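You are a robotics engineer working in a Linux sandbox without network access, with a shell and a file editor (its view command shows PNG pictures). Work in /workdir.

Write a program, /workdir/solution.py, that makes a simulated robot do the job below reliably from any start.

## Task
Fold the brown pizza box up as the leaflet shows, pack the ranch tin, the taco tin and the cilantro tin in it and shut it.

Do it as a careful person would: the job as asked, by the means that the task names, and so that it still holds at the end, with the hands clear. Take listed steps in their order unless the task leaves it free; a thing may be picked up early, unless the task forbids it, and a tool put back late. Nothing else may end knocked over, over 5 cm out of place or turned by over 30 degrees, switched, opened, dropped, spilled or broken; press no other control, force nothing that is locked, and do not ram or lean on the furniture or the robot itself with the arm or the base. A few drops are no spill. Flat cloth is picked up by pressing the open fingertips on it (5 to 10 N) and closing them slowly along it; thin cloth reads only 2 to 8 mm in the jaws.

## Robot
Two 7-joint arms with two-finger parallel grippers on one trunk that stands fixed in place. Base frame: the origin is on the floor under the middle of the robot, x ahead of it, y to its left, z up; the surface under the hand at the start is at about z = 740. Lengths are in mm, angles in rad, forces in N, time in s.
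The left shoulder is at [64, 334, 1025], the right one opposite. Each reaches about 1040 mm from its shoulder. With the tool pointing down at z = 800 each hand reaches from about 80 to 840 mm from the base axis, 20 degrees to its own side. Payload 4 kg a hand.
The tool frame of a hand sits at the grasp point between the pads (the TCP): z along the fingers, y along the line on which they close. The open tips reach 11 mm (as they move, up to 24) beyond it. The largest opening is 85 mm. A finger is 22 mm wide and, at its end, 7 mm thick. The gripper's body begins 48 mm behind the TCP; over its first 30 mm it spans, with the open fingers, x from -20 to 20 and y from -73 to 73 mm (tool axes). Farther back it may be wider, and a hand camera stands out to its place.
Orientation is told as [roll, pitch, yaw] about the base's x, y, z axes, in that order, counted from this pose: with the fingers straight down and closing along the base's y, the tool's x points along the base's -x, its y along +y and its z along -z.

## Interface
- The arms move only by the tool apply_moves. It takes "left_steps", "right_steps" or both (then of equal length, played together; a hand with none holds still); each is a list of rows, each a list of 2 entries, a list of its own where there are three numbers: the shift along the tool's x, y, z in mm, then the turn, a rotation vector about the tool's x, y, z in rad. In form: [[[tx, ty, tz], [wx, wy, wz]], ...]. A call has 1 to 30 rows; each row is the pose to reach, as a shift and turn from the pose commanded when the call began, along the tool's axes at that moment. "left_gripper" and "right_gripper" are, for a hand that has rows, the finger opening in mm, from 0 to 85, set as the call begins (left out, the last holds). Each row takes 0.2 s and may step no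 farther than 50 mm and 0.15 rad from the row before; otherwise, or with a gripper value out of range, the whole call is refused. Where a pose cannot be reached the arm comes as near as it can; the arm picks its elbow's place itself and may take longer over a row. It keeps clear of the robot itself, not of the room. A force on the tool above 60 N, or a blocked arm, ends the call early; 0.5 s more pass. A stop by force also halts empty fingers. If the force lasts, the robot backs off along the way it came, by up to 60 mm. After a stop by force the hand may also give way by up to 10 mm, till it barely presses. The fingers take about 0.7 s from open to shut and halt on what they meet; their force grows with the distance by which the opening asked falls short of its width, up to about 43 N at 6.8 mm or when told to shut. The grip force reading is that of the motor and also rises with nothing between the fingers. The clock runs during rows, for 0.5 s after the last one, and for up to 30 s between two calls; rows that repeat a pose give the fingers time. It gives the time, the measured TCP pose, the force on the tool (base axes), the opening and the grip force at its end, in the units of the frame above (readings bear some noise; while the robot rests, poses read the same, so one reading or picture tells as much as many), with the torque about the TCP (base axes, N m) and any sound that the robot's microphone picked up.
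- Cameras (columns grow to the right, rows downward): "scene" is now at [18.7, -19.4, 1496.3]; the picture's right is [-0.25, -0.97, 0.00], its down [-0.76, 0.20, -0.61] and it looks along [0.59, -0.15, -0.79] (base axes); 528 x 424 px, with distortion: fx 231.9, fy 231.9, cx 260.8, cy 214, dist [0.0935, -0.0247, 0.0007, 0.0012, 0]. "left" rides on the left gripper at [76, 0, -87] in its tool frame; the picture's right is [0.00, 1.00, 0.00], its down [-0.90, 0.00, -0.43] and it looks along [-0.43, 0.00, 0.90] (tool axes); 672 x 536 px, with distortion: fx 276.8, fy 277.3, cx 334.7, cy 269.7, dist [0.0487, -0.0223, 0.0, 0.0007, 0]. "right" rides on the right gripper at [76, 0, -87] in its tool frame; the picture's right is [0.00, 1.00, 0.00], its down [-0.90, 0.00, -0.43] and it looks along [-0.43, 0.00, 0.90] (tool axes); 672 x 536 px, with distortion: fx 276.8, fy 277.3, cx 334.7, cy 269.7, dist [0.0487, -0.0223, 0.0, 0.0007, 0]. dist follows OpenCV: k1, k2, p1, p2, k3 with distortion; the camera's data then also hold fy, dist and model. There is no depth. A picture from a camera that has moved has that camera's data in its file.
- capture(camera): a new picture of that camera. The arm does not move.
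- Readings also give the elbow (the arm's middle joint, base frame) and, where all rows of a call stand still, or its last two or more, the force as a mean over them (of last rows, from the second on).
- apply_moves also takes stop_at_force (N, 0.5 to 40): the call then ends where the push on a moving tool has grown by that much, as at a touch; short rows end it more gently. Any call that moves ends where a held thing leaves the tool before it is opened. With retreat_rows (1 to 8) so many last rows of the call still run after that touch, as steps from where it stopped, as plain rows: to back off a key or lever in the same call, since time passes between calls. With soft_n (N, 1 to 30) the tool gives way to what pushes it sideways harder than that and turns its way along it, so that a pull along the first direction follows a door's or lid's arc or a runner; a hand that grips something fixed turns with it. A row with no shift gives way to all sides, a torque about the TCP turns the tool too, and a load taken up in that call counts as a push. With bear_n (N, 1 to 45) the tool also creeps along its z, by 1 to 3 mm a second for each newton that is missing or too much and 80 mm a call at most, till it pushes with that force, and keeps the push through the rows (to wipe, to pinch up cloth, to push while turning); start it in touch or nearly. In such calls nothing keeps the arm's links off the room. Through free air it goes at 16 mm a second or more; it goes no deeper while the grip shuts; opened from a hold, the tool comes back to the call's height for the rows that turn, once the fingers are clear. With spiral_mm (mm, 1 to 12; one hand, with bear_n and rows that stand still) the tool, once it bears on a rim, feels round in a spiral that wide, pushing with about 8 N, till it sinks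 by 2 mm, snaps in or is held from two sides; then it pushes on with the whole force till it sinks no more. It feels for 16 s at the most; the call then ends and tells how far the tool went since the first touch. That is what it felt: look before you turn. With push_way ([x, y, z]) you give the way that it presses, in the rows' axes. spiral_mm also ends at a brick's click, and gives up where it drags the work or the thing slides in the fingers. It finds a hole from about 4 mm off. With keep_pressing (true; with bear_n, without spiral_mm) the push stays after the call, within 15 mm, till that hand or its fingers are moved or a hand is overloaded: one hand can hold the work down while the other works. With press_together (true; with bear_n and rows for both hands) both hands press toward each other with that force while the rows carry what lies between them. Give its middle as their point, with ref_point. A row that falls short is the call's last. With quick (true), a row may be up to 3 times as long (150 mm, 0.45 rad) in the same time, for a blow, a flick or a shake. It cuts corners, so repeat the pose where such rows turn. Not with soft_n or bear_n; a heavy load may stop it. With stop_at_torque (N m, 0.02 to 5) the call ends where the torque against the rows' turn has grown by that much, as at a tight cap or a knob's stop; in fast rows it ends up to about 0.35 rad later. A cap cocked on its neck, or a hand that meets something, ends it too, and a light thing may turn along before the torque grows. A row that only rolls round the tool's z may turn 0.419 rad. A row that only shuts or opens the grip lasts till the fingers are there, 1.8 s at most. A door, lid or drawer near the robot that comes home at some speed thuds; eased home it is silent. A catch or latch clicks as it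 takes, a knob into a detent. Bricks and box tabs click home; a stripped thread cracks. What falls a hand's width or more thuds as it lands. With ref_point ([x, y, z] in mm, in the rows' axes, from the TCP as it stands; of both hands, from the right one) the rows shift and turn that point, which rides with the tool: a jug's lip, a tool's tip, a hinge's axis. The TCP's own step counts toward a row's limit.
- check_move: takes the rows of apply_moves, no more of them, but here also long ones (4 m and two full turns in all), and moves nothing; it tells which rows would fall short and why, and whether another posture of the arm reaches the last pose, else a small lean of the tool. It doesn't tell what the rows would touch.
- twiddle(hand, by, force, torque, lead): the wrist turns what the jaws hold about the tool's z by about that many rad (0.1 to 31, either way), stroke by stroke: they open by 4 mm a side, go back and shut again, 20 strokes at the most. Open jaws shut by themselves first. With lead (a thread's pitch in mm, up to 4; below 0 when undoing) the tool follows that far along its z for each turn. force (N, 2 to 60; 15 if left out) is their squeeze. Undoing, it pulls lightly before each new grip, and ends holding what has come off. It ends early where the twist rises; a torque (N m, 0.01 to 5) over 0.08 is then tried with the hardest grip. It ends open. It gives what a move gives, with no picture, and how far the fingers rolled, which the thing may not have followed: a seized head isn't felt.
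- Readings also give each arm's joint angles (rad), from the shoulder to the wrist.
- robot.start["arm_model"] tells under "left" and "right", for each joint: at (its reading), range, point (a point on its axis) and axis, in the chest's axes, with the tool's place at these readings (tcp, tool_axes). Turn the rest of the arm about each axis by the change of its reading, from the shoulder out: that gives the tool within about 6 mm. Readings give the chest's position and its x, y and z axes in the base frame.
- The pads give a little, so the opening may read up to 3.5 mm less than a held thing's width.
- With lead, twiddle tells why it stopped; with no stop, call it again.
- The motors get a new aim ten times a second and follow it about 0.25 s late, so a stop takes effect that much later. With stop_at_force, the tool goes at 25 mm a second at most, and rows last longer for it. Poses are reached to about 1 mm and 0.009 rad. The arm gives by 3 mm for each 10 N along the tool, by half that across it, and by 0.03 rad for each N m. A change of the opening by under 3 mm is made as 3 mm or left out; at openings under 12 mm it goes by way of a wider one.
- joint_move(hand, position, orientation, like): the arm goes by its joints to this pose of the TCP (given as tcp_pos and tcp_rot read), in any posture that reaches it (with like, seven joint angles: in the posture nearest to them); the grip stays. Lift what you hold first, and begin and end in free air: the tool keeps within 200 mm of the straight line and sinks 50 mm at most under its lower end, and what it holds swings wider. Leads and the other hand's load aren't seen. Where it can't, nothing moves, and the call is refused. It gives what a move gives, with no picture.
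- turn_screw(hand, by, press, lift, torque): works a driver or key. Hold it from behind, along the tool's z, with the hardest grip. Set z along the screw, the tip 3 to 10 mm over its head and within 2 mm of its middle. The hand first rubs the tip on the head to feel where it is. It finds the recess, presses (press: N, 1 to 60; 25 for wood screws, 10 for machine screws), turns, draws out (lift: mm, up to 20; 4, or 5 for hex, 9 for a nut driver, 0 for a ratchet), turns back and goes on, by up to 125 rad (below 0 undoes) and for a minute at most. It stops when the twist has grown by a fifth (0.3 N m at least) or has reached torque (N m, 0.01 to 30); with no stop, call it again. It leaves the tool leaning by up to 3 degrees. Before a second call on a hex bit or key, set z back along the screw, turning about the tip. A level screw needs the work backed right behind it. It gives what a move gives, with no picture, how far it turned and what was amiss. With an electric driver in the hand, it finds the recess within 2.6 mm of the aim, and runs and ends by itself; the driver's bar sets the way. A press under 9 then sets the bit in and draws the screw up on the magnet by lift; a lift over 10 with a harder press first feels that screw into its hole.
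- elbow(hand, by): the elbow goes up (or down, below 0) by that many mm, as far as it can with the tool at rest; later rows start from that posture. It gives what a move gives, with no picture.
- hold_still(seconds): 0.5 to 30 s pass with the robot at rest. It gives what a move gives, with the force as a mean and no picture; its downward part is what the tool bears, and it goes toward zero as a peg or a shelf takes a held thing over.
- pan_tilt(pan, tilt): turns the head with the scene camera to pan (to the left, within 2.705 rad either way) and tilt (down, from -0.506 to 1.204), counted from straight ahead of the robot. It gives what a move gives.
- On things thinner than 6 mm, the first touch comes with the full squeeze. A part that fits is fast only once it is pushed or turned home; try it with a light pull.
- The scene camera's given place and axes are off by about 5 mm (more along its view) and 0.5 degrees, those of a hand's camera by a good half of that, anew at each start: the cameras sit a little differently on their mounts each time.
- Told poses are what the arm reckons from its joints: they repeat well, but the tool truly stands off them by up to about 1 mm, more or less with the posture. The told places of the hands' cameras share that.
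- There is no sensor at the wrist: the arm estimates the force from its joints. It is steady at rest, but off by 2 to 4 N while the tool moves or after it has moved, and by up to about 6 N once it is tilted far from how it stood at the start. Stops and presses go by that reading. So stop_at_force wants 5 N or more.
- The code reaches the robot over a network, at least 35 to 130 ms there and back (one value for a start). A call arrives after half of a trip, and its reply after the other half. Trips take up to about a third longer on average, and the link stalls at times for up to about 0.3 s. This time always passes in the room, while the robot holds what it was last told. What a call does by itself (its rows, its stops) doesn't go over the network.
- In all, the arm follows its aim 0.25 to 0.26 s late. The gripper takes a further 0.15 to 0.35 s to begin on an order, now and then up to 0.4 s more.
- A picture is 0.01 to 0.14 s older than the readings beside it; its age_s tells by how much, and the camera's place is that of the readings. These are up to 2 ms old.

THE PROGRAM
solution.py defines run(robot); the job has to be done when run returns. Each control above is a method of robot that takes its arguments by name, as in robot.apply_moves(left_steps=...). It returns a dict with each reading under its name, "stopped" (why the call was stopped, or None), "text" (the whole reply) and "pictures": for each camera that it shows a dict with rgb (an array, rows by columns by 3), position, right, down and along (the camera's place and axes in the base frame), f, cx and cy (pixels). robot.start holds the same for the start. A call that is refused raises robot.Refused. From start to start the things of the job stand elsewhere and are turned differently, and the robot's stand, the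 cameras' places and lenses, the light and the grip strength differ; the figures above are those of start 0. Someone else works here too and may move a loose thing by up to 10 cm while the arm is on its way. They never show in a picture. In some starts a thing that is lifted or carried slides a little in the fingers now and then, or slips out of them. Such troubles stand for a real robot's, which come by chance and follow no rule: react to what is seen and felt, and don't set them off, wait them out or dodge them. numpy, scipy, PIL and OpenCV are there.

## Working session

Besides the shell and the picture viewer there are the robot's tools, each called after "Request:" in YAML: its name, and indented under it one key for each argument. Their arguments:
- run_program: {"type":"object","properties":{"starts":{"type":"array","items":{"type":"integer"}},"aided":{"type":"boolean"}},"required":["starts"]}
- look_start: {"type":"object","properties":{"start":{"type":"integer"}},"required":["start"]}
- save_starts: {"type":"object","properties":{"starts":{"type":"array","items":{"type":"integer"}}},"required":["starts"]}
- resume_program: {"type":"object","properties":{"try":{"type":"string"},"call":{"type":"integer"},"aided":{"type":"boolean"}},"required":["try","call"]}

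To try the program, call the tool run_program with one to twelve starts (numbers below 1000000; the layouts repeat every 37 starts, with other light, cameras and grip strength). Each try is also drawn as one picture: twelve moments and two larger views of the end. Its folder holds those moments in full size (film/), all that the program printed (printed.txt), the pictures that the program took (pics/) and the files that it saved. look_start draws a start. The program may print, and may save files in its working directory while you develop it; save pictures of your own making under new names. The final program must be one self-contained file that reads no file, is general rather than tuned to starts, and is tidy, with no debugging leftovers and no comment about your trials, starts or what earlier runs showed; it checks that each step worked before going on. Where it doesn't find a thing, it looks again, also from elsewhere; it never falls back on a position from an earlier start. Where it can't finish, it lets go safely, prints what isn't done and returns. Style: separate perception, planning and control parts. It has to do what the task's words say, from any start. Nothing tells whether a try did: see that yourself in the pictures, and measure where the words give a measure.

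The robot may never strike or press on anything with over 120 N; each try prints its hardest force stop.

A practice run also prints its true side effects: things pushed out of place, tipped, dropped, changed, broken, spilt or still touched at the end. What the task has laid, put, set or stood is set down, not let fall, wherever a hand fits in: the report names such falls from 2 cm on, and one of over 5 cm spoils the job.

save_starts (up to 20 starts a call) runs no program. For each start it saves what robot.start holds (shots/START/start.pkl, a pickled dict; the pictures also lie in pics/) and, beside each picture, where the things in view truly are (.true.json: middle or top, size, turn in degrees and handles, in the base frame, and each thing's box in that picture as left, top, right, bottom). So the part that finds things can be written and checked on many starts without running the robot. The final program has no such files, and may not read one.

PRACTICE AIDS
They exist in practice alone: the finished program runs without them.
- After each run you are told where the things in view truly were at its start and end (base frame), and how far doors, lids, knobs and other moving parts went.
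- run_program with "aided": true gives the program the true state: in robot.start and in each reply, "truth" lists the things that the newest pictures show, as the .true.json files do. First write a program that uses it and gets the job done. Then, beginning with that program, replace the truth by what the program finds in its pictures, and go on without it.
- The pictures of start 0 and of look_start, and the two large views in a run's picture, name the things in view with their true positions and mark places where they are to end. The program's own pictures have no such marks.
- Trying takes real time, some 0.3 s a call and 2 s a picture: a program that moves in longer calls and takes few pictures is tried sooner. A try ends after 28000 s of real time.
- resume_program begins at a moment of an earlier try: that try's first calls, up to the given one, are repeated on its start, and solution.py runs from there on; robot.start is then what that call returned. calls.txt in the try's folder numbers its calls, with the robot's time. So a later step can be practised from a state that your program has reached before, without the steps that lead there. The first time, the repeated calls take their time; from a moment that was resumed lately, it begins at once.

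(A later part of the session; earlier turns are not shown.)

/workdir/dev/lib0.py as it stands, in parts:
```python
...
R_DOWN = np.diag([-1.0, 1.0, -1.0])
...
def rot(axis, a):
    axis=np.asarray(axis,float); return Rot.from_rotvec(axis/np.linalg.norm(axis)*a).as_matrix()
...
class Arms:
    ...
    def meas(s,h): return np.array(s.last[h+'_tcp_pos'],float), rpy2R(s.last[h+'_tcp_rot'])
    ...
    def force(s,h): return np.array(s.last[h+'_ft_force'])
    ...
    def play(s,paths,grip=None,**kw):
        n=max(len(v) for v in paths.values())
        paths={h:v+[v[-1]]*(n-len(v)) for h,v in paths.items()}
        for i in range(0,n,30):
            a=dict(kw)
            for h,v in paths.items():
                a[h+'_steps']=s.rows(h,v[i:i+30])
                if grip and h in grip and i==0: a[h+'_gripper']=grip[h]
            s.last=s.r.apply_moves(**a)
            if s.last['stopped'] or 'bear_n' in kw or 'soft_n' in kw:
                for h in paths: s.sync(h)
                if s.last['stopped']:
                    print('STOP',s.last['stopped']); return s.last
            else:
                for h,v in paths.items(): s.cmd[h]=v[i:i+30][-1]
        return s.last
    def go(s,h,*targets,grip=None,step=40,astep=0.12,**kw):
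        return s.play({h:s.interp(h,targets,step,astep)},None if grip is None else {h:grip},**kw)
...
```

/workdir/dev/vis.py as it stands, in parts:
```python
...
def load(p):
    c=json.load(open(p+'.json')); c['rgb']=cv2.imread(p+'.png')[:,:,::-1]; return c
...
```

View /workdir/v/a.png

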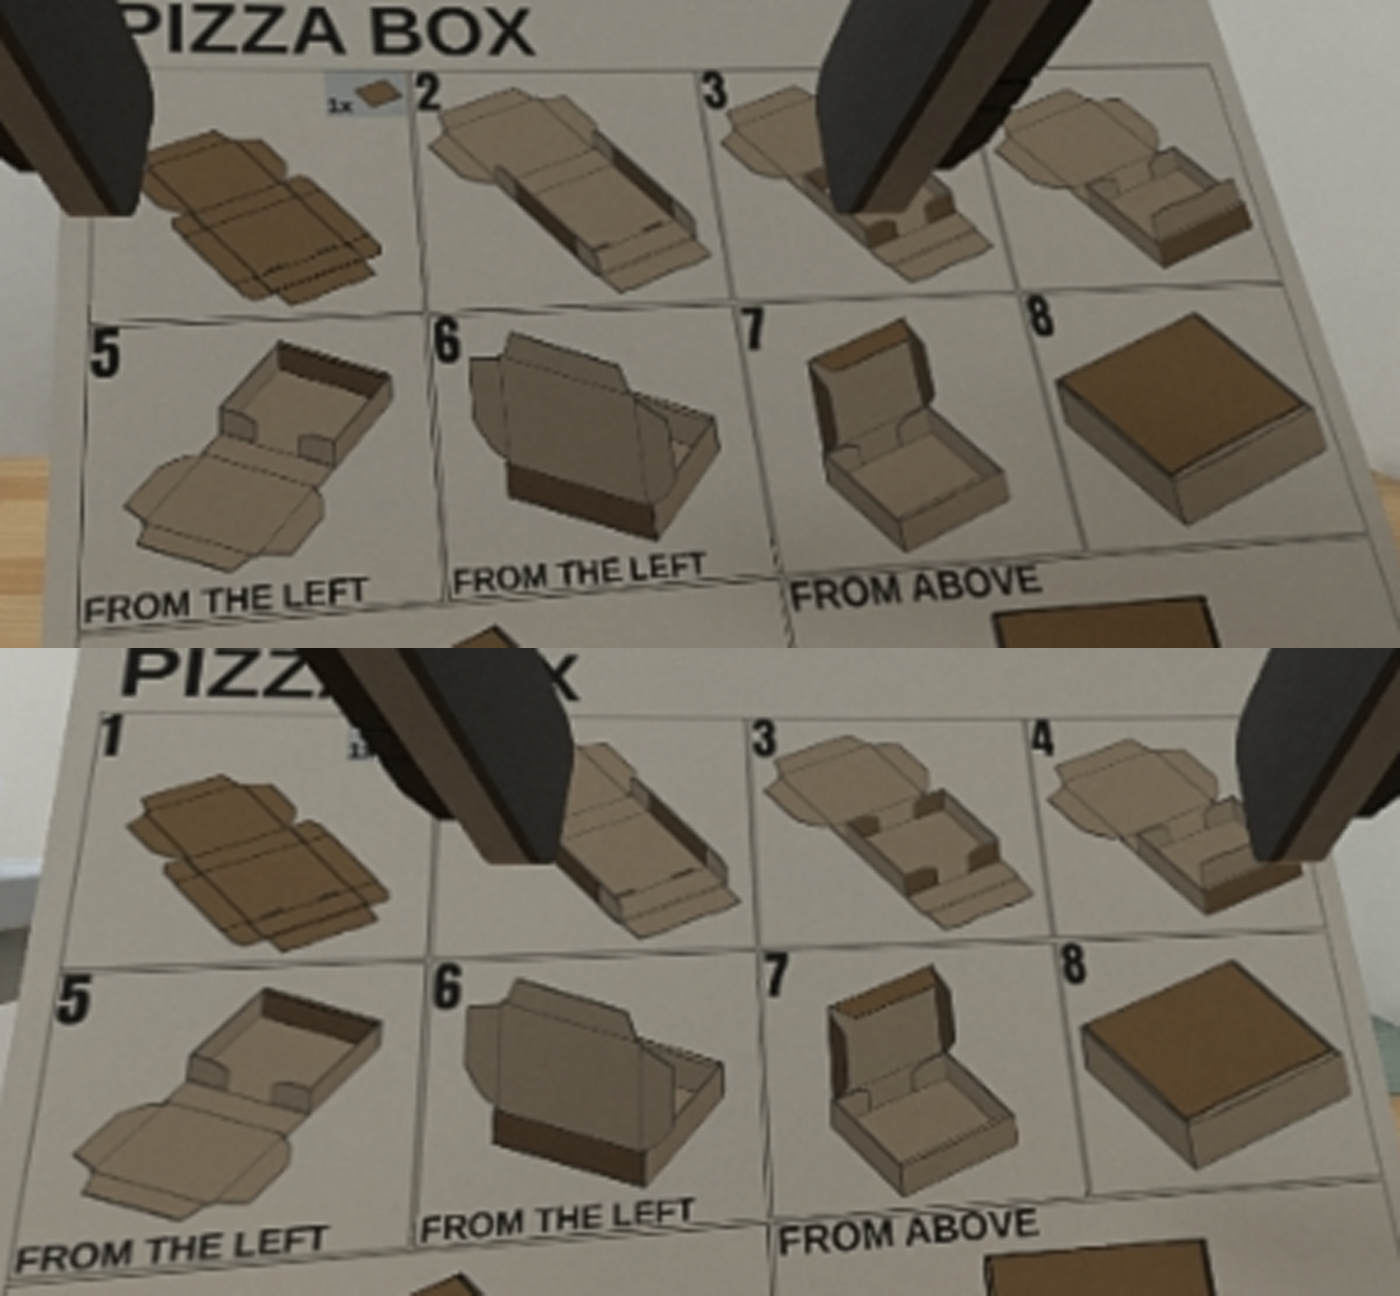

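View /workdir/v/o012.png

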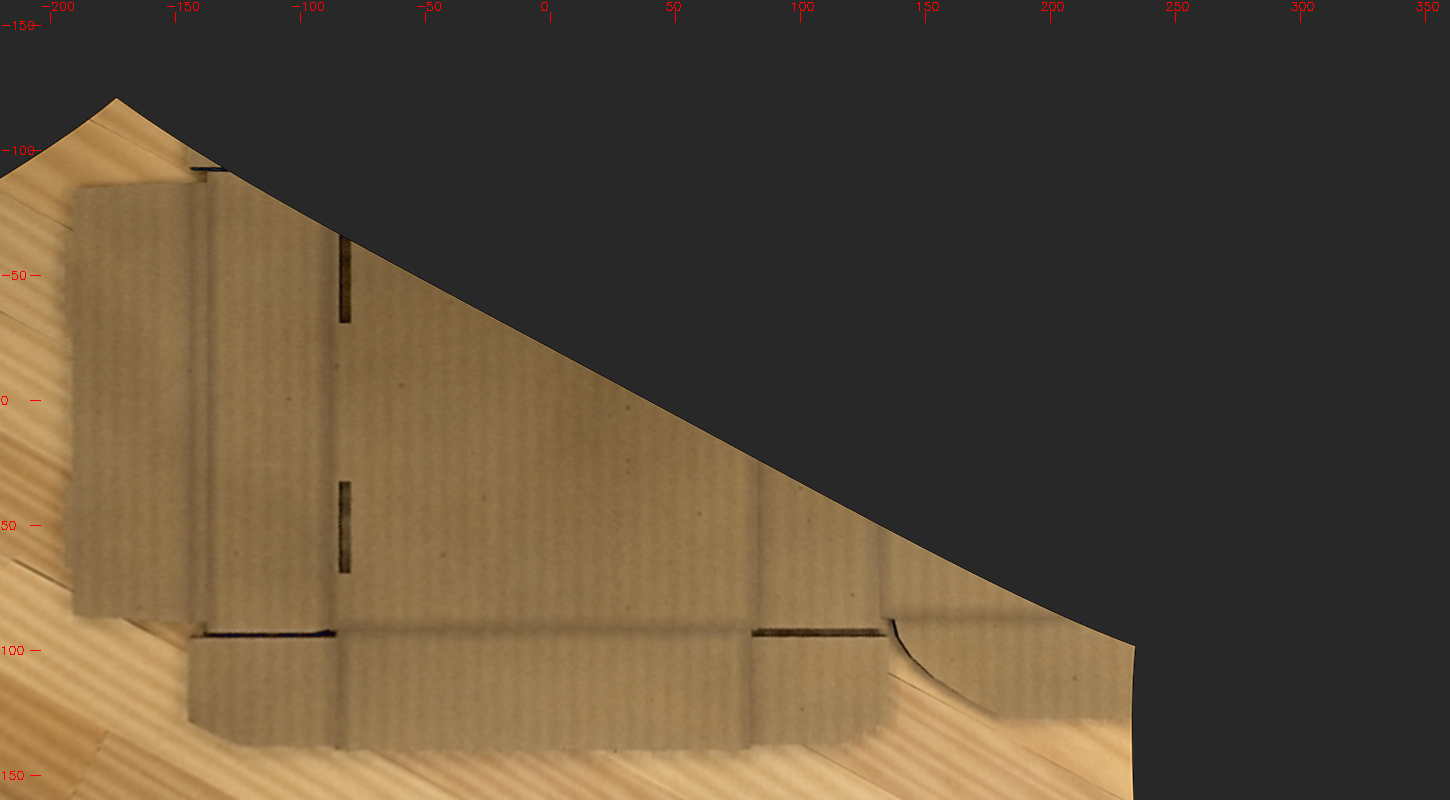

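View /workdir/v/o014.png

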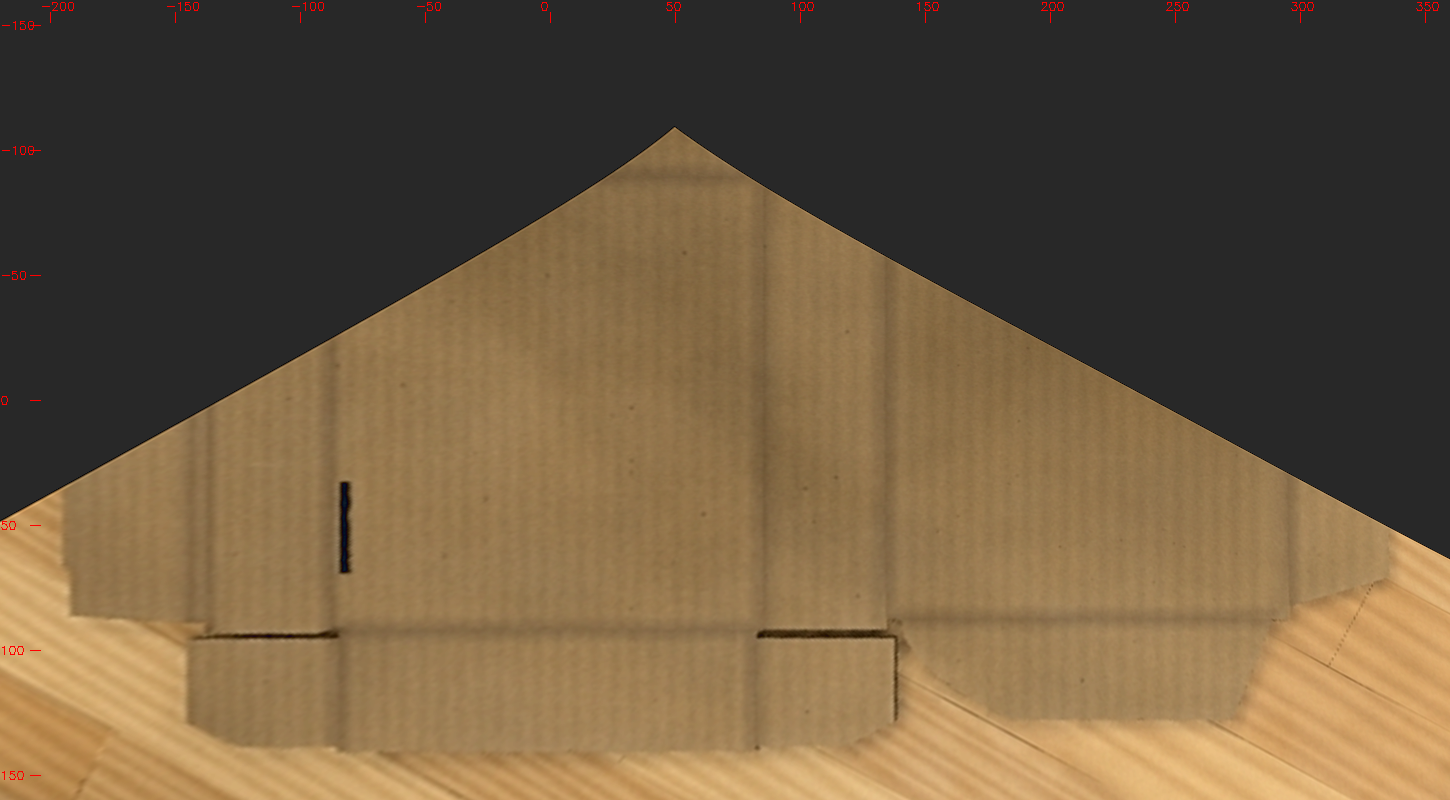

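```bash
cd /workdir; cat > dev/geo.py <<'EOF'
import json,numpy as np
S={}
for s in range(37):
    th={}
    for c in ['scene','left','right']:
        d=json.load(open(f'shots/{s}/pics/000_{c}.true.json'))
        for t in d['things']: th[t['name']]=t
    S[s]=th
def pts(th):
    o={}
    for n,t in th.items():
        if 'pizza' not in n: continue
        n=n.replace('brown pizza box','').strip()
        for k in ('centre','pivot','top'):
            if k in t: o[n+':'+k]=np.array(t[k])
        if 'handles' in t: o[n+':h']=np.array(t['handles'][0])
    return o
P={s:pts(S[s]) for s in S}
pose={s:(np.array(S[s]['brown pizza box']['centre'][:2]),np.radians(S[s]['brown pizza box']['yaw'])) for s in S}
def R(a): return np.array([[np.cos(a),-np.sin(a)],[np.sin(a),np.cos(a)]])
for it in range(5):
    L={}
    for s in S:
        for k,v in P[s].items(): L.setdefault(k,[]).append(R(pose[s][1]).T@(v[:2]-pose[s][0]))
    M={k:np.mean(v,0) for k,v in L.items()}
    for s in S:
        A=np.array([M[k] for k in P[s]]);B=np.array([P[s][k][:2] for k in P[s]])
        a=A-A.mean(0);b=B-B.mean(0)
        y=np.arctan2((a[:,0]*b[:,1]-a[:,1]*b[:,0]).sum(),(a*b).sum())
        pose[s]=(B.mean(0)-R(y)@A.mean(0),y)
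if __name__=='__main__':
    for k in sorted(M): print(k,M[k].round(1),np.std(L[k],0).round(1),len(L[k]))
    json.dump({s:[*pose[s][0],pose[s][1]] for s in S},open('dev/poses.json','w'))
    print(pose[0])
EOF
python3 dev/geo.py; python3 -c "
import pickle
for s in range(0,37,1):
    d=pickle.load(open(f'shots/{s}/start.pkl','rb'))
    print(s,d['left_tcp_pos'],d['right_tcp_pos'],d['left_joint angles'],d['right_joint angles'],d['chest position'],d['pictures']['left']['f'],d['pictures']['scene']['f'])
" | cut -c1-230
```

```text
:centre [-0. -0.] [0.3 0.2] 37
back wall:centre [  0.  111.4] [0.3 0.3] 37
back wall:pivot [ 0.  86.6] [0.3 0.2] 37
front wall:centre [ 1.000e-01 -1.113e+02] [0.3 0.3] 32
front wall:pivot [  0.1 -86.6] [0.3 0.3] 32
inner wall:centre [   0.  -166.5] [0.3 0.2] 25
inner wall:h [   0.2 -182.7] [0.3 0.2] 25
inner wall:pivot [ 1.000e-01 -1.423e+02] [0.2 0.3] 25
inside:top [0.  1.8] [0.3 0.3] 37
left back ear:centre [-116.1  110.7] [0.3 0.3] 36
left back ear:h [-106.2  131.7] [0.3 0.2] 36
left back ear:pivot [-116.8   83.2] [0.2 0.3] 36
left front ear:centre [-116.  -112.4] [0.3 0.3] 33
left front ear:h [-106.1 -135.2] [0.2 0.3] 33
left front ear:pivot [-116.8  -83.2] [0.3 0.2] 33
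left lid wing:centre [-106.2  220.5] [0.3 0.3] 35
left lid wing:h [-120.1  231.7] [0.3 0.3] 35
left lid wing:pivot [-87.1 217.3] [0.3 0.3] 35
left side:centre [-1.162e+02 -1.000e-01] [0.3 0.3] 37
left side:pivot [-91.4  -0. ] [0.3 0.3] 37
lid flap:centre [-2.000e-01  3.186e+02] [0.3 0.2] 16
lid flap:h [-1.000e-01  3.316e+02] [0.3 0.2] 16
lid flap:pivot [ -0.  298.5] [0.3 0.3] 16
lid:centre [ -0.  217.4] [0.3 0.3] 31
lid:pivot [ -0.2 135.7] [0.3 0.3] 31
pizza box leaflet:centre [ 280.6 -106.5] [0. 0.] 1
right back ear:centre [115.9 110.9] [0.3 0.3] 20
right back ear:h [111.8 131.7] [0.3 0.3] 20
right back ear:pivot [116.7  83.3] [0.3 0.3] 20
right front ear:centre [ 116.2 -112.3] [0.2 0.2] 6
right front ear:h [ 112.  -135.1] [0.4 0.3] 6
right front ear:pivot [116.8 -83.1] [0.3 0.2] 6
right lid wing:centre [105.8 220.5] [0.3 0.3] 13
right lid wing:h [120.  231.8] [0.3 0.2] 13
right lid wing:pivot [ 86.8 217.5] [0.4 0.3] 13
right side:centre [1.162e+02 1.000e-01] [0.3 0.2] 20
right side:pivot [91.4  0.1] [0.2 0.3] 20
wall top:centre [ 1.000e-01 -1.391e+02] [0.3 0.3] 24
wall top:pivot [ 1.000e-01 -1.356e+02] [0.3 0.3] 24
(array([ 545.24793572, -118.98359128]), np.float64(0.4968739833802105))
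0 [376.4, 4.5, 1018.8] [411.1, -472.5, 992.0] [0.799, 0.368, 0.003, 1.489, -0.002, 1.283, 2.346] [0.318, 0.291, 0.915, 1.803, -0.253, 1.169, -2.466] [0.1, 0.0, 1024.8] 276.8 231.9
1 [450.6, 90.7, 1066.3] [410.9, -415.2, 1082.6] [0.262, 0.391, -0.436, 1.342, 0.164, 1.442, 2.452] [0.874, 0.325, 1.503, 1.641, -0.325, 1.484, -2.487] [0.2, 0.0, 1024.8] 276.8 249.2
2 [529.3, 123.6, 977.8] [518.4, -351.9, 1038.7] [0.106, 0.595, -0.531, 1.344, 0.302, 1.281, 2.492] [0.531, 0.459, 0.915, 1.447, -0.367, 1.412, -2.751] [-0.0, 0.2, 1024.7] 276.8 218.3
3 [374.9, 33.8, 1054.8] [303.8, -345.3, 1062.2] [0.442, 0.333, -0.44, 1.459, 0.143, 1.379, 2.253] [-1.676, -0.471, -1.002, 1.92, -0.393, 1.497, -2.384] [0.1, -0.2, 1024.7] 276.8 250.9
4 [375.4, 25.6, 1055.4] [514.0, -358.5, 1038.9] [0.459, 0.349, -0.44, 1.438, 0.148, 1.388, 2.239] [0.518, 0.447, 0.906, 1.457, -0.353, 1.407, -2.745] [0.1, 0.1, 1025.0] 276.8 197.1
5 [541.5, 46.4, 1062.1] [540.5, -509.9, 1007.9] [0.37, 0.648, -0.365, 0.929, 0.216, 1.597, 2.482] [0.103, 0.597, 0.831, 1.316, -0.435, 1.408, -2.433] [-0.2, -0.0, 1024.9] 276.8 201.2
6 [448.9, 96.1, 1075.5] [422.4, -393.5, 1065.9] [0.302, 0.37, -0.36, 1.332, 0.127, 1.464, 2.489] [0.749, 0.225, 1.155, 1.663, -0.209, 1.388, -2.705] [0.2, 0.2, 1024.9] 276.8 199.5
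7 [455.8, 64.3, 1083.6] [484.9, -397.8, 1052.1] [0.604, 0.396, 0.026, 1.237, -0.01, 1.506, 2.56] [0.492, 0.382, 0.955, 1.51, -0.312, 1.41, -2.663] [0.1, 0.0, 1024.6] 276.8 227.8
8 [543.4, -23.5, 1071.8] [317.8, -332.8, 1050.7] [0.581, 0.761, -0.154, 0.654, 0.108, 1.73, 2.466] [-1.765, -0.534, -1.07, 1.923, -0.464, 1.504, -2.346] [0.1, 0.1, 1025.0] 276.8 251.8
9 [376.2, 9.3, 1022.9] [520.2, -403.8, 992.5] [0.735, 0.363, -0.079, 1.485, 0.028, 1.295, 2.325] [0.56, 0.658, 1.262, 1.531, -0.63, 1.415, -2.402] [-0.0, 0.0, 1024.8] 276.8 254.2
10 [376.5, -8.6, 981.0] [515.0, -461.0, 1002.1] [0.773, 0.424, -0.065, 1.534, 0.028, 1.185, 2.299] [0.269, 0.522, 0.89, 1.478, -0.408, 1.335, -2.492] [-0.1, -0.1, 1024.7] 276.8 219.1
11 [542.4, 35.0, 1076.3] [469.0, -371.5, 1016.4] [0.443, 0.656, -0.253, 0.846, 0.154, 1.651, 2.512] [0.654, 0.398, 1.079, 1.658, -0.361, 1.304, -2.651] [0.0, 0.0, 1024.8] 276.8 256.0
12 [455.2, 64.7, 1082.6] [325.8, -324.5, 1018.8] [0.41, 0.415, -0.291, 1.234, 0.115, 1.51, 2.457] [-1.787, -0.527, -1.175, 1.988, -0.49, 1.398, -2.382] [0.0, 0.1, 1024.8] 276.8 196.0
13 [451.4, -85.6, 1052.9] [357.5, -512.8, 1008.2] [0.887, 0.654, 0.173, 0.906, -0.105, 1.588, 2.389] [-0.096, 0.147, 0.531, 1.845, -0.08, 1.171, -2.491] [-0.1, -0.0, 1024.6] 276.8 218.9
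14 [455.5, 63.5, 986.8] [479.8, -403.4, 1014.5] [0.342, 0.48, -0.386, 1.464, 0.185, 1.234, 2.391] [0.449, 0.389, 0.892, 1.611, -0.311, 1.292, -2.648] [-0.1, 0.1, 1024.8] 276.8 252.6
15 [458.0, 42.7, 988.2] [473.2, -455.5, 1011.0] [0.41, 0.504, -0.344, 1.41, 0.173, 1.257, 2.374] [0.29, 0.396, 0.846, 1.6, -0.305, 1.285, -2.536] [0.1, -0.0, 1024.6] 276.8 255.9
16 [458.5, 28.2, 983.1] [520.4, -349.6, 1045.6] [0.628, 0.503, -0.024, 1.398, 0.012, 1.243, 2.489] [0.546, 0.468, 0.942, 1.422, -0.377, 1.44, -2.747] [0.1, -0.1, 1024.8] 276.8 230.9
17 [448.9, 100.1, 1033.6] [492.5, -387.9, 1024.2] [0.232, 0.394, -0.443, 1.447, 0.171, 1.337, 2.454] [0.522, 0.429, 0.979, 1.559, -0.361, 1.346, -2.644] [-0.0, -0.1, 1024.8] 276.8 244.4
18 [374.2, -39.5, 1017.9] [486.7, -462.2, 995.7] [0.927, 0.442, 0.101, 1.381, -0.045, 1.323, 2.316] [0.244, 0.442, 0.815, 1.585, -0.333, 1.26, -2.517] [-0.0, 0.0, 1024.9] 276.8 248.3
19 [446.1, 112.7, 1038.6] [492.4, -387.8, 1040.9] [0.136, 0.386, -0.55, 1.464, 0.204, 1.347, 2.443] [0.501, 0.405, 0.942, 1.518, -0.33, 1.386, -2.677] [-0.1, 0.1, 1024.7] 276.8 263.2
20 [375.8, 14.7, 996.3] [426.6, -392.1, 990.6] [0.878, 0.368, 0.136, 1.567, -0.052, 1.21, 2.41] [0.831, 0.504, 1.471, 1.836, -0.525, 1.29, -2.358] [-0.0, 0.1, 1024.9] 276.8 215.6
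21 [533.6, 101.8, 975.9] [563.3, -367.7, 996.0] [0.171, 0.62, -0.496, 1.299, 0.291, 1.293, 2.477] [0.438, 0.609, 0.911, 1.375, -0.478, 1.384, -2.67] [-0.1, 0.1, 1024.7] 276.8 227.0
22 [453.3, 80.1, 1070.3] [483.9, -384.0, 1029.0] [0.33, 0.4, -0.367, 1.306, 0.141, 1.461, 2.456] [0.632, 0.456, 1.15, 1.58, -0.422, 1.381, -2.58] [0.1, -0.2, 1024.6] 276.8 197.4
23 [447.6, 106.8, 1046.6] [483.9, -405.9, 1044.7] [0.051, 0.426, -0.717, 1.426, 0.279, 1.393, 2.368] [0.581, 0.457, 1.169, 1.531, -0.424, 1.433, -2.532] [0.1, 0.1, 1024.8] 276.8 255.8
24 [375.4, -3.8, 1052.2] [323.0, -327.4, 1028.3] [0.841, 0.365, 0.044, 1.384, -0.014, 1.395, 2.347] [-1.759, -0.508, -1.147, 1.97, -0.466, 1.414, -2.398] [-0.1, 0.2, 1024.8] 276.8 191.3
25 [454.7, 67.9, 1039.9] [483.6, -399.1, 1046.8] [0.295, 0.445, -0.459, 1.353, 0.195, 1.386, 2.391] [0.506, 0.389, 0.979, 1.529, -0.326, 1.396, -2.644] [-0.2, 0.2, 1024.8] 276.8 226.5
26 [375.9, -15.5, 1016.8] [316.3, -333.7, 1001.8] [0.747, 0.41, -0.12, 1.438, 0.049, 1.295, 2.271] [-1.791, -0.513, -1.18, 2.051, -0.482, 1.33, -2.36] [-0.0, 0.2, 1024.7] 276.8 256.1
27 [375.9, 17.5, 992.4] [519.9, -393.1, 1040.6] [0.723, 0.372, -0.079, 1.576, 0.031, 1.196, 2.337] [0.511, 0.522, 1.079, 1.426, -0.459, 1.461, -2.583] [0.1, -0.0, 1024.8] 276.8 191.9
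28 [538.0, 77.0, 988.9] [461.7, -424.0, 1018.2] [0.241, 0.641, -0.466, 1.206, 0.279, 1.356, 2.457] [0.449, 0.363, 0.951, 1.646, -0.309, 1.293, -2.585] [0.2, -0.1, 1024.8] 276.8 195.4
29 [373.1, 47.3, 1047.6] [389.0, -379.2, 979.7] [0.408, 0.314, -0.442, 1.511, 0.134, 1.347, 2.279] [0.97, 0.363, 1.47, 1.97, -0.394, 1.162, -2.484] [0.1, -0.2, 1024.6] 276.8 225.7
30 [458.5, 39.7, 976.3] [293.3, -354.2, 1058.9] [0.414, 0.518, -0.346, 1.428, 0.18, 1.225, 2.365] [-1.679, -0.48, -0.956, 1.948, -0.389, 1.492, -2.328] [0.0, 0.2, 1024.9] 276.8 189.9
31 [456.1, 57.2, 1002.0] [465.1, -420.7, 1057.5] [0.344, 0.48, -0.407, 1.417, 0.192, 1.285, 2.377] [0.478, 0.344, 0.988, 1.545, -0.29, 1.408, -2.613] [0.1, -0.1, 1024.8] 276.8 210.9
32 [376.5, 9.3, 1020.2] [483.4, -399.4, 998.2] [0.7, 0.367, -0.127, 1.492, 0.049, 1.286, 2.307] [0.457, 0.417, 0.901, 1.639, -0.342, 1.255, -2.632] [-0.0, -0.2, 1024.9] 276.8 262.1
33 [543.2, 14.3, 1072.7] [502.5, -470.9, 1011.8] [0.456, 0.7, -0.321, 0.789, 0.204, 1.676, 2.461] [0.262, 0.492, 0.901, 1.491, -0.389, 1.346, -2.471] [-0.0, -0.1, 1024.7] 276.8 235.9
34 [458.3, 37.4, 993.8] [521.6, -347.2, 1003.3] [0.59, 0.482, -0.066, 1.395, 0.033, 1.265, 2.484] [0.541, 0.497, 0.915, 1.518, -0.403, 1.323, -2.726] [0.0, 0.0, 1024.8] 276.8 246.0
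35 [376.0, 12.0, 1026.6] [449.8, -359.9, 1047.5] [0.696, 0.358, -0.126, 1.485, 0.045, 1.302, 2.314] [0.838, 0.38, 1.293, 1.646, -0.37, 1.398, -2.639] [0.1, -0.1, 1025.0] 276.8 263.2
36 [451.2, 86.9, 1070.0] [457.0, -294.1, 1067.6] [0.305, 0.389, -0.382, 1.323, 0.143, 1.456, 2.464] [-0.494, 0.302, -0.785, 1.524, 0.215, 1.405, 2.834] [-0.1, -0.0, 1024.8] 276.8 247.4
```

```bash
cd /workdir; cat > dev/lib1.py <<'EOF'
KEYS=['left side','right side','left front ear','right front ear','left back ear','right back ear','front wall','wall top','inner wall','back wall','lid','left lid wing','right lid wing','lid flap']
SH=['Ls','Rs','Lfe','Rfe','Lbe','Rbe','fw','top','in','bw','lid','Lw','Rw','flap']
def tru(r):
    t=r.get('truth') or []
    if isinstance(t,dict): t=t['things']
    return {x['name'].replace('brown pizza box','').strip():x for x in t}
def state(r):
    t=tru(r); b=t.get('')
    return (f"box {b['centre']} y{b['yaw']} t{b['tilt']} " if b else '')+' '.join(f"{s}={t[k]['now']:.0f}" for k,s in zip(KEYS,SH) if k in t)
class Frame:
    def __init__(s,x,y,yaw,z=740.): s.o=np.array([x,y,z],float); s.R=rot([0,0,1],yaw); s.yaw=yaw
    def tip(s,p,R=R_DOWN,reach=24.,off=(0,0)):
        Rw=s.R@R
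        return s.o+s.R@np.array(p,float)-Rw@np.array([off[0],off[1],reach]),Rw
    def loc(s,p): return s.R.T@(np.array(p)-s.o)
def ori(yaw=0,rx=0,ry=0): return rot([1,0,0],rx*D)@rot([0,1,0],ry*D)@rot([0,0,1],yaw*D)@R_DOWN
def log(A,h,B,tag='',reach=24.):
    p,R=A.meas(h)
    print(f"{tag} {h[0]} t={A.last['time_s']} tip",B.loc(p+R[:,2]*reach).round(1),'F',(B.R.T@A.force(h)).round(1),'g',A.last[h+'_finger_gap'],state(A.last), A.last.get('sound',''))
EOF
python3 -c "
import json; p=json.load(open('dev/poses.json')); print(p['18'],p['2'],p['27'])"
cat dev/lib0.py dev/lib1.py > solution.py; cat >> solution.py <<'EOF'
def run(robot):
    A=Arms(robot)
    t=tru(robot.start); b=t['']
    B=Frame(b['centre'][0],b['centre'][1],b['yaw']*D)
    print(state(robot.start))
    A.go('left',B.tip([0,120,100],reach=11),B.tip([0,120,10],reach=11),grip=85); log(A,'left',B,'above',11)
    r=A.go('left',B.tip([0,120,-5],reach=11),stop_at_force=8,step=3); log(A,'left',B,'touch',11); print(r['text'])
    r=A.go('left',A.cmd['left'],A.cmd['left'],A.cmd['left'],A.cmd['left'],A.cmd['left'],bear_n=20,keep_pressing=True); log(A,'left',B,'press',11); print(r['text'])
    A.go('right',B.tip([-150,-20,150]),B.tip([-150,-20,10]),grip=0); log(A,'right',B,'above')
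    r=A.go('right',B.tip([-150,-20,-5]),stop_at_force=5,step=2); log(A,'right',B,'touch')
    z=B.loc(A.meas('right')[0])[2]-24
    robot.capture(camera='right')
    A.go('right',B.tip([-150,-20,z+1.5])); log(A,'right',B,'up')
    for x in (-143,-141,-139):
      pass
    A.go('right',B.tip([-157,-20,z+1.2])); log(A,'right',B,'up')
    r=A.go('right',B.tip([-147,-20,z+1.2]),stop_at_force=6,step=2); log(A,'right',B,'edge')
    x=B.loc(A.meas('right')[0])[0]
    L=50
    for th in (5,10,20,30,45,60):
        A.go('right',B.tip([x+0.5+L*(1-np.cos(th*D)),-20,z+1.2+L*np.sin(th*D)*0.9]),step=3); log(A,'right',B,f'th{th}')
        if th in(10,45): print(state(robot.capture(camera='right')))
    A.go('right',B.tip([-170,-20,60])); log(A,'right',B,'off')
    print(state(robot.capture(camera='right')))
EOF
```

```text
[532.1638873629265, -86.49948879465117, -0.017244862856269368] [632.0236246894838, 13.952748548078887, 0.042756515499894066] [568.9447567626725, -5.65738598508257, 0.04701903366028225]
```

Request:
run_program:
  starts: [18]
  aided: true

```text
start 18: the program ran to its end; ended at 24 s after 19 calls; force stops 0; side effects: kit box is still touched; kit box lid is still touched; picture: runs/004_start18/film.png
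truly, at the start (base frame, mm): brown pizza box middle [532.0, -86.0, 741.0], turned -1.0 degrees; ranch tin middle [535.0, -361.0, 758.0], turned -102.0 degrees; brown pizza box inside top [532.0, -85.0, 743.0], turned -1.0 degrees; taco tin middle [626.0, -355.0, 758.0], turned -95.0 degrees; cilantro tin middle [714.0, -382.0, 758.0], turned -88.0 degrees; brown pizza box left side middle [416.0, -84.0, 741.0], turned to 0.0 degrees (shut 90.0, open 0.0); brown pizza box left back ear middle [418.0, 26.0, 741.0], turned to 0.0 degrees (shut 90.0, open 0.0); seasoning board middle [626.0, -363.0, 744.0], turned -97.0 degrees; brown pizza box left front ear middle [414.0, -197.0, 741.0], turned to -0.0 degrees (shut 90.0, open 0.0); brown pizza box back wall middle [534.0, 25.0, 741.0], turned to -0.0 degrees (shut 90.0, open 0.0); brown pizza box inner wall middle [529.0, -253.0, 741.0], turned to 0.0 degrees (shut 90.0, open 0.0); brown pizza box left lid wing middle [430.0, 136.0, 741.0], turned to 0.0 degrees (shut 90.0, open 0.0); brown pizza box wall top middle [530.0, -226.0, 741.0], turned to -0.0 degrees (shut 90.0, open 0.0); brown pizza box front wall middle [530.0, -198.0, 741.0], turned to -0.0 degrees (shut 90.0, open 0.0); brown pizza box lid middle [536.0, 131.0, 741.0], turned to 0.0 degrees (shut 90.0, open 0.0); brown pizza box right side middle [648.0, -88.0, 741.0], turned to 0.0 degrees (shut 90.0, open 0.0)
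truly, at the end (base frame, mm): brown pizza box middle [532.0, -87.0, 741.0], turned -1.0 degrees; ranch tin middle [535.0, -361.0, 758.0], turned -102.0 degrees; brown pizza box inside top [532.0, -85.0, 743.0], turned -1.0 degrees; taco tin middle [626.0, -355.0, 758.0], turned -95.0 degrees; cilantro tin middle [714.0, -382.0, 758.0], turned -88.0 degrees; brown pizza box back wall middle [534.0, 25.0, 741.0], turned to -0.0 degrees (shut 90.0, open 0.0); brown pizza box lid middle [536.0, 131.0, 741.0], turned to 0.0 degrees (shut 90.0, open 0.0); brown pizza box left side middle [416.0, -85.0, 741.0], turned to 0.0 degrees (shut 90.0, open 0.0); brown pizza box left back ear middle [418.0, 26.0, 742.0], turned to 0.1 degrees (shut 90.0, open 0.0); brown pizza box right back ear middle [650.0, 22.0, 742.0], turned to 0.0 degrees (shut 90.0, open 0.0); brown pizza box left front ear middle [414.0, -197.0, 742.0], turned to 0.1 degrees (shut 90.0, open 0.0); brown pizza box left lid wing middle [430.0, 136.0, 741.0], turned to 0.1 degrees (shut 90.0, open 0.0); brown pizza box right lid wing middle [642.0, 132.0, 741.0], turned to 0.0 degrees (shut 90.0, open 0.0); brown pizza box right side middle [649.0, -89.0, 741.0], turned to 0.0 degrees (shut 90.0, open 0.0); brown pizza box lid flap middle [538.0, 232.0, 741.0], turned to 0.0 degrees (shut 90.0, open 0.0); brown pizza box front wall middle [531.0, -198.0, 742.0], turned to -0.0 degrees (shut 90.0, open 0.0)
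truly, parts that move: brown pizza box left side turns from 90 (shut) to 0 (open) degrees: 0 at the start, 0 to 0 on the way, 0 at the end; brown pizza box left back ear turns from 90 (shut) to 0 (open) degrees: 0 at the start, 0 to 0.1 on the way, 0.1 at the end; brown pizza box left front ear turns from 90 (shut) to 0 (open) degrees: -0 at the start, -0 to 0.1 on the way, 0.1 at the end; brown pizza box back wall turns from 90 (shut) to 0 (open) degrees: -0 at the start, -0 to -0 on the way, -0 at the end; brown pizza box inner wall turns from 90 (shut) to 0 (open) degrees: 0 at the start, 0 to 0 on the way, 0 at the end; brown pizza box left lid wing turns from 90 (shut) to 0 (open) degrees: 0 at the start, 0 to 0.1 on the way, 0.1 at the end; brown pizza box wall top turns from 90 (shut) to 0 (open) degrees: -0 at the start, -0 to -0 on the way, -0 at the end; brown pizza box front wall turns from 90 (shut) to 0 (open) degrees: -0 at the start, -0 to -0 on the way, -0 at the end
0, -0.0001], [-0.0005, 0.0001, 1.0]]
head pan, tilt: [-0.332, 0.916]
above r t=9.5 tip [-150.1  -19.4    9.9] F [ 0.3 -0.8  2.8] g 0.0 box [532.0, -87.0, 741.0] y-1.0 t0 Ls=0 Rs=0 Lfe=-0 Lbe=0 Rbe=0 fw=-0 top=-0 bw=-0 lid=0 Lw=0 Rw=0 
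STOP stopped in row 7 (right hand): the force on the tool changed by as much as was asked; the commanded pose now lies on the row's line, as far along as the tool got
touch r t=11.4 tip [-151.   -20.     2.9] F [-0.6 -1.9  2.2] g 0.0 box [532.0, -87.0, 741.0] y-1.0 t0 Ls=0 Rs=0 Lfe=0 Lbe=0 Rbe=0 fw=-0 top=-0 bw=-0 lid=0 Lw=0 Rw=0 
up r t=12.4 tip [-149.2  -20.2    4.1] F [-0.3 -1.7  1.5] g 0.0 box [532.0, -87.0, 741.0] y-1.0 t0 Ls=0 Rs=0 Lfe=0 Lbe=0 Rbe=0 fw=-0 top=-0 bw=-0 lid=0 Lw=0 Rw=0 
up r t=13.2 tip [-155.6  -19.5    4.4] F [ 0.8 -1.3  1.5] g 0.0 box [532.0, -87.0, 741.0] y-1.0 t0 Ls=0 Rs=0 Lfe=0 Lbe=0 Rbe=0 fw=-0 top=-0 bw=-0 lid=0 Lw=0 Rw=0 
edge r t=14.8 tip [-146.3  -20.4    4.1] F [-1.4 -0.5  1.2] g 0.0 box [532.0, -87.0, 741.0] y-1.0 t0 Ls=0 Rs=0 Lfe=0 Lbe=0 Rbe=0 fw=-0 top=-0 bw=-0 lid=0 Lw=0 Rw=0 
th5 r t=15.9 tip [-144.7  -19.8    8. ] F [-1.3 -0.5  0.6] g 0.0 box [532.0, -87.0, 741.0] y-1.0 t0 Ls=0 Rs=0 Lfe=0 Lbe=0 Rbe=0 fw=-0 top=-0 bw=-0 lid=0 Lw=0 Rw=0 
th10 r t=16.9 tip [-144.2  -19.6   11.7] F [-0.6 -1.7  0.5] g 0.0 box [532.0, -87.0, 741.0] y-1.0 t0 Ls=0 Rs=0 Lfe=0 Lbe=0 Rbe=0 fw=-0 top=-0 bw=-0 lid=0 Lw=0 Rw=0 
box [532.0, -87.0, 741.0] y-1.0 t0 Ls=0 Rs=0 Lfe=0 Lbe=0 Rbe=0 fw=-0 top=-0 bw=-0 lid=0 Lw=0 Rw=0
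th20 r t=18.2 tip [-142.   -20.    19.5] F [-0.7 -3.3 -0.6] g 0.0 box [532.0, -87.0, 741.0] y-1.0 t0 Ls=0 Rs=0 Lfe=0 Lbe=0 Rbe=0 fw=-0 top=-0 bw=0 lid=0 Lw=0 Rw=0 
th30 r t=19.5 tip [-137.9  -20.6   26.6] F [ 1.2 -3.4 -0.6] g 0.0 box [532.0, -87.0, 741.0] y-1.0 t0 Ls=0 Rs=0 Lfe=0 Lbe=0 Rbe=0 fw=-0 top=-0 bw=0 lid=0 Lw=0 Rw=0 
th45 r t=21.1 tip [-129.9  -19.7   36.2] F [ 1.  -2.3  0.2] g 0.0 box [532.0, -87.0, 741.0] y-1.0 t0 Ls=0 Rs=0 Lfe=0 Lbe=0 Rbe=0 fw=-0 top=-0 bw=0 lid=0 Lw=0 Rw=0 
box [532.0, -87.0, 741.0] y-1.0 t0 Ls=0 Rs=0 Lfe=0 Lbe=0 Rbe=0 fw=-0 top=-0 bw=0 lid=0 Lw=0 Rw=0
th60 r t=22.9 tip [-120.2  -19.8   43.1] F [ 1.8 -0.9  1.4] g 0.0 box [532.0, -87.0, 741.0] y-1.0 t0 Ls=0 Rs=0 Lfe=0 Lbe=0 Rbe=0 fw=-0 top=-0 bw=0 lid=0 Lw=0 Rw=0 
off r t=23.9 tip [-168.8  -19.6   59.5] F [-0.2 -1.6  2.6] g 0.0 box [532.0, -87.0, 741.0] y-1.0 t0 Ls=0 Rs=0 Lfe=0 Lbe=0 Rbe=0 fw=-0 bw=-0 lid=0 Lw=0 Rw=0 flap=0 
box [532.0, -87.0, 741.0] y-1.0 t0 Ls=0 Rs=0 Lfe=0 Lbe=0 Rbe=0 fw=-0 bw=0 lid=0 Lw=0 Rw=0 flap=0
```

```bash
cd /workdir; cat $(ls -d runs/* | tail -1)/printed.txt | grep -v -E "joint|elbow|chest|head pan"
```

```text
box [532.0, -86.0, 741.0] y-1.0 t0 Ls=0 Rs=0 Lfe=-0 Lbe=0 fw=-0 top=-0 in=0 bw=-0 lid=0 Lw=0
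above l t=2.6 tip [  0.5 120.3  10.6] F [-1.1  1.2  1.5] g 85.1 box [532.0, -86.0, 741.0] y-1.0 t0 Ls=0 Rs=0 Lbe=0 Rbe=0 fw=-0 top=-0 bw=-0 lid=0 Lw=0 Rw=0 flap=0 
STOP stopped in row 5 (left hand): the force on the tool changed by as much as was asked; the commanded pose now lies on the row's line, as far along as the tool got
touch l t=4.4 tip [ -0.  120.1   2.6] F [-0.5  1.4  2.2] g 85.1 box [532.0, -87.0, 741.0] y-1.0 t0 Ls=0 Rs=0 Lbe=0 Rbe=0 fw=-0 top=-0 bw=0 lid=-0 Lw=0 Rw=0 flap=0 
time_s: 4.4
left_tcp_pos: [534.1, 34.1, 753.6]
left_tcp_rot: [0.002, 0.003, -0.019]
left_ft_force: [-0.5, 1.4, 2.2]
left_wrist_torque: [-0.35, -0.02, -0.09]
left_finger_gap: 85.1
left_grasp_force: 0.0
right_tcp_pos: [486.6, -462.2, 995.7]
right_tcp_rot: [0.0, 0.0, 0.0]
right_ft_force: [0.0, -0.7, 0.0]
right_wrist_torque: [0.11, 0.06, -0.04]
right_finger_gap: 85.1
right_grasp_force: 0.1
stopped in row 5 (left hand): the force on the tool changed by as much as was asked; the commanded pose now lies on the row's line, as far along as the tool got
press l t=6.1 tip [  0.  119.7   1.8] F [-6.1  4.9 19.9] g 85.8 box [532.0, -87.0, 741.0] y-1.0 t0 Ls=0 Rs=0 Lbe=0 Rbe=0 fw=-0 top=-0 bw=0 lid=0 Lw=0 Rw=0 flap=0 
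time_s: 6.1
left_tcp_pos: [534.1, 33.7, 752.8]
left_tcp_rot: [0.002, 0.0, -0.019]
left_ft_force: [-6.0, 5.0, 19.9]
left_mean force: [-5.14, 4.21, 16.54]
left_still pressing with: 20
left_wrist_torque: [-0.23, 0.05, -0.1]
left_finger_gap: 85.8
left_grasp_force: 0.0
right_tcp_pos: [486.3, -462.1, 995.9]
right_tcp_rot: [0.0, 0.0, 0.0]
right_ft_force: [0.1, -0.7, 0.0]
right_mean force: [0.05, -0.69, -0.01]
right_wrist_torque: [0.1, 0.07, -0.04]
right_finger_gap: 85.1
right_grasp_force: 0.1
above r t=9.5 tip [-150.1  -19.4    9.9] F [ 0.3 -0.8  2.8] g 0.0 box [532.0, -87.0, 741.0] y-1.0 t0 Ls=0 Rs=0 Lfe=-0 Lbe=0 Rbe=0 fw=-0 top=-0 bw=-0 lid=0 Lw=0 Rw=0 
STOP stopped in row 7 (right hand): the force on the tool changed by as much as was asked; the commanded pose now lies on the row's line, as far along as the tool got
touch r t=11.4 tip [-151.   -20.     2.9] F [-0.6 -1.9  2.2] g 0.0 box [532.0, -87.0, 741.0] y-1.0 t0 Ls=0 Rs=0 Lfe=0 Lbe=0 Rbe=0 fw=-0 top=-0 bw=-0 lid=0 Lw=0 Rw=0 
up r t=12.4 tip [-149.2  -20.2    4.1] F [-0.3 -1.7  1.5] g 0.0 box [532.0, -87.0, 741.0] y-1.0 t0 Ls=0 Rs=0 Lfe=0 Lbe=0 Rbe=0 fw=-0 top=-0 bw=-0 lid=0 Lw=0 Rw=0 
up r t=13.2 tip [-155.6  -19.5    4.4] F [ 0.8 -1.3  1.5] g 0.0 box [532.0, -87.0, 741.0] y-1.0 t0 Ls=0 Rs=0 Lfe=0 Lbe=0 Rbe=0 fw=-0 top=-0 bw=-0 lid=0 Lw=0 Rw=0 
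edge r t=14.8 tip [-146.3  -20.4    4.1] F [-1.4 -0.5  1.2] g 0.0 box [532.0, -87.0, 741.0] y-1.0 t0 Ls=0 Rs=0 Lfe=0 Lbe=0 Rbe=0 fw=-0 top=-0 bw=-0 lid=0 Lw=0 Rw=0 
th5 r t=15.9 tip [-144.7  -19.8    8. ] F [-1.3 -0.5  0.6] g 0.0 box [532.0, -87.0, 741.0] y-1.0 t0 Ls=0 Rs=0 Lfe=0 Lbe=0 Rbe=0 fw=-0 top=-0 bw=-0 lid=0 Lw=0 Rw=0 
th10 r t=16.9 tip [-144.2  -19.6   11.7] F [-0.6 -1.7  0.5] g 0.0 box [532.0, -87.0, 741.0] y-1.0 t0 Ls=0 Rs=0 Lfe=0 Lbe=0 Rbe=0 fw=-0 top=-0 bw=-0 lid=0 Lw=0 Rw=0 
box [532.0, -87.0, 741.0] y-1.0 t0 Ls=0 Rs=0 Lfe=0 Lbe=0 Rbe=0 fw=-0 top=-0 bw=-0 lid=0 Lw=0 Rw=0
th20 r t=18.2 tip [-142.   -20.    19.5] F [-0.7 -3.3 -0.6] g 0.0 box [532.0, -87.0, 741.0] y-1.0 t0 Ls=0 Rs=0 Lfe=0 Lbe=0 Rbe=0 fw=-0 top=-0 bw=0 lid=0 Lw=0 Rw=0 
th30 r t=19.5 tip [-137.9  -20.6   26.6] F [ 1.2 -3.4 -0.6] g 0.0 box [532.0, -87.0, 741.0] y-1.0 t0 Ls=0 Rs=0 Lfe=0 Lbe=0 Rbe=0 fw=-0 top=-0 bw=0 lid=0 Lw=0 Rw=0 
th45 r t=21.1 tip [-129.9  -19.7   36.2] F [ 1.  -2.3  0.2] g 0.0 box [532.0, -87.0, 741.0] y-1.0 t0 Ls=0 Rs=0 Lfe=0 Lbe=0 Rbe=0 fw=-0 top=-0 bw=0 lid=0 Lw=0 Rw=0 
box [532.0, -87.0, 741.0] y-1.0 t0 Ls=0 Rs=0 Lfe=0 Lbe=0 Rbe=0 fw=-0 top=-0 bw=0 lid=0 Lw=0 Rw=0
th60 r t=22.9 tip [-120.2  -19.8   43.1] F [ 1.8 -0.9  1.4] g 0.0 box [532.0, -87.0, 741.0] y-1.0 t0 Ls=0 Rs=0 Lfe=0 Lbe=0 Rbe=0 fw=-0 top=-0 bw=0 lid=0 Lw=0 Rw=0 
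off r t=23.9 tip [-168.8  -19.6   59.5] F [-0.2 -1.6  2.6] g 0.0 box [532.0, -87.0, 741.0] y-1.0 t0 Ls=0 Rs=0 Lfe=0 Lbe=0 Rbe=0 fw=-0 bw=-0 lid=0 Lw=0 Rw=0 flap=0 
box [532.0, -87.0, 741.0] y-1.0 t0 Ls=0 Rs=0 Lfe=0 Lbe=0 Rbe=0 fw=-0 bw=0 lid=0 Lw=0 Rw=0 flap=0
```

```bash
cd /workdir; cat >> dev/lib1.py <<'EOF'
import builtins
_LOG=open('log.txt','w')
def print(*a,**k): builtins.print(*a,file=_LOG,flush=True)
POSES=__POSES__
def true_frame(r):
    b=tru(r)['']
    for p in POSES.values():
        if abs(p[0]-b['centre'][0])<1.1 and abs(p[1]-b['centre'][1])<1.1 and abs(p[2]/D-b['yaw'])<1: return Frame(*p)
    return Frame(b['centre'][0],b['centre'][1],b['yaw']*D)
EOF
python3 - <<'EOF'
import json
p=json.load(open('/workdir/dev/poses.json'))
s=open('/workdir/dev/lib1.py').read().replace('__POSES__',repr({k:[round(x,4) for x in v] for k,v in p.items()}))
open('/workdir/dev/lib1.py','w').write(s)
s=open('/workdir/dev/lib0.py').read().replace("print('STOP',s.last['stopped'])","print('STOP',s.last['stopped'][:75])")
open('/workdir/dev/lib0.py','w').write(s)
EOF
cat > L <<'EOF'
#!/bin/bash
d=$(ls -d /workdir/runs/* | tail -${1:-1} | head -1); echo $d; cat $d/log.txt 2>/dev/null || cat $d/*/log.txt
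EOF
chmod +x L
cat dev/lib0.py dev/lib1.py > solution.py; cat >> solution.py <<'EOF'
def run(robot):
    A=Arms(robot)
    B=true_frame(robot.start)
    A.go('left',B.tip([0,120,100],reach=11),B.tip([0,120,10],reach=11),grip=85)
    r=A.go('left',B.tip([0,120,-5],reach=11),stop_at_force=8,step=3)
    r=A.go('left',*[A.cmd['left']]*5,bear_n=20,keep_pressing=True); log(A,'left',B,'press',11)
    A.go('right',B.tip([-160,-20,150]),B.tip([-160,-20,8]),grip=0); log(A,'right',B,'above')
    r=A.go('right',B.tip([-160,-20,-5]),stop_at_force=5,step=2); log(A,'right',B,'touch')
    z=B.loc(A.meas('right')[0])[2]-24
    robot.capture(camera='right')
    A.go('right',B.tip([-158,-20,z+1.0])); log(A,'right',B,'up')
    r=A.go('right',B.tip([-147,-20,z+1.0]),stop_at_force=6,step=2); log(A,'right',B,'edge')
    x=B.loc(A.meas('right')[0])[0]
    L=50
    for th in (0,5,10,20,30,45,60):
        A.go('right',B.tip([x+1.0+L*(1-np.cos(th*D)),-20,z+1.0+L*np.sin(th*D)*0.9]),step=3); log(A,'right',B,f'th{th}')
        if th in(10,45): print(state(robot.capture(camera='right')))
    A.go('right',B.tip([-170,-20,60])); log(A,'right',B,'off')
    print(state(robot.capture(camera='right')))
EOF
```

```text
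(no output)
```

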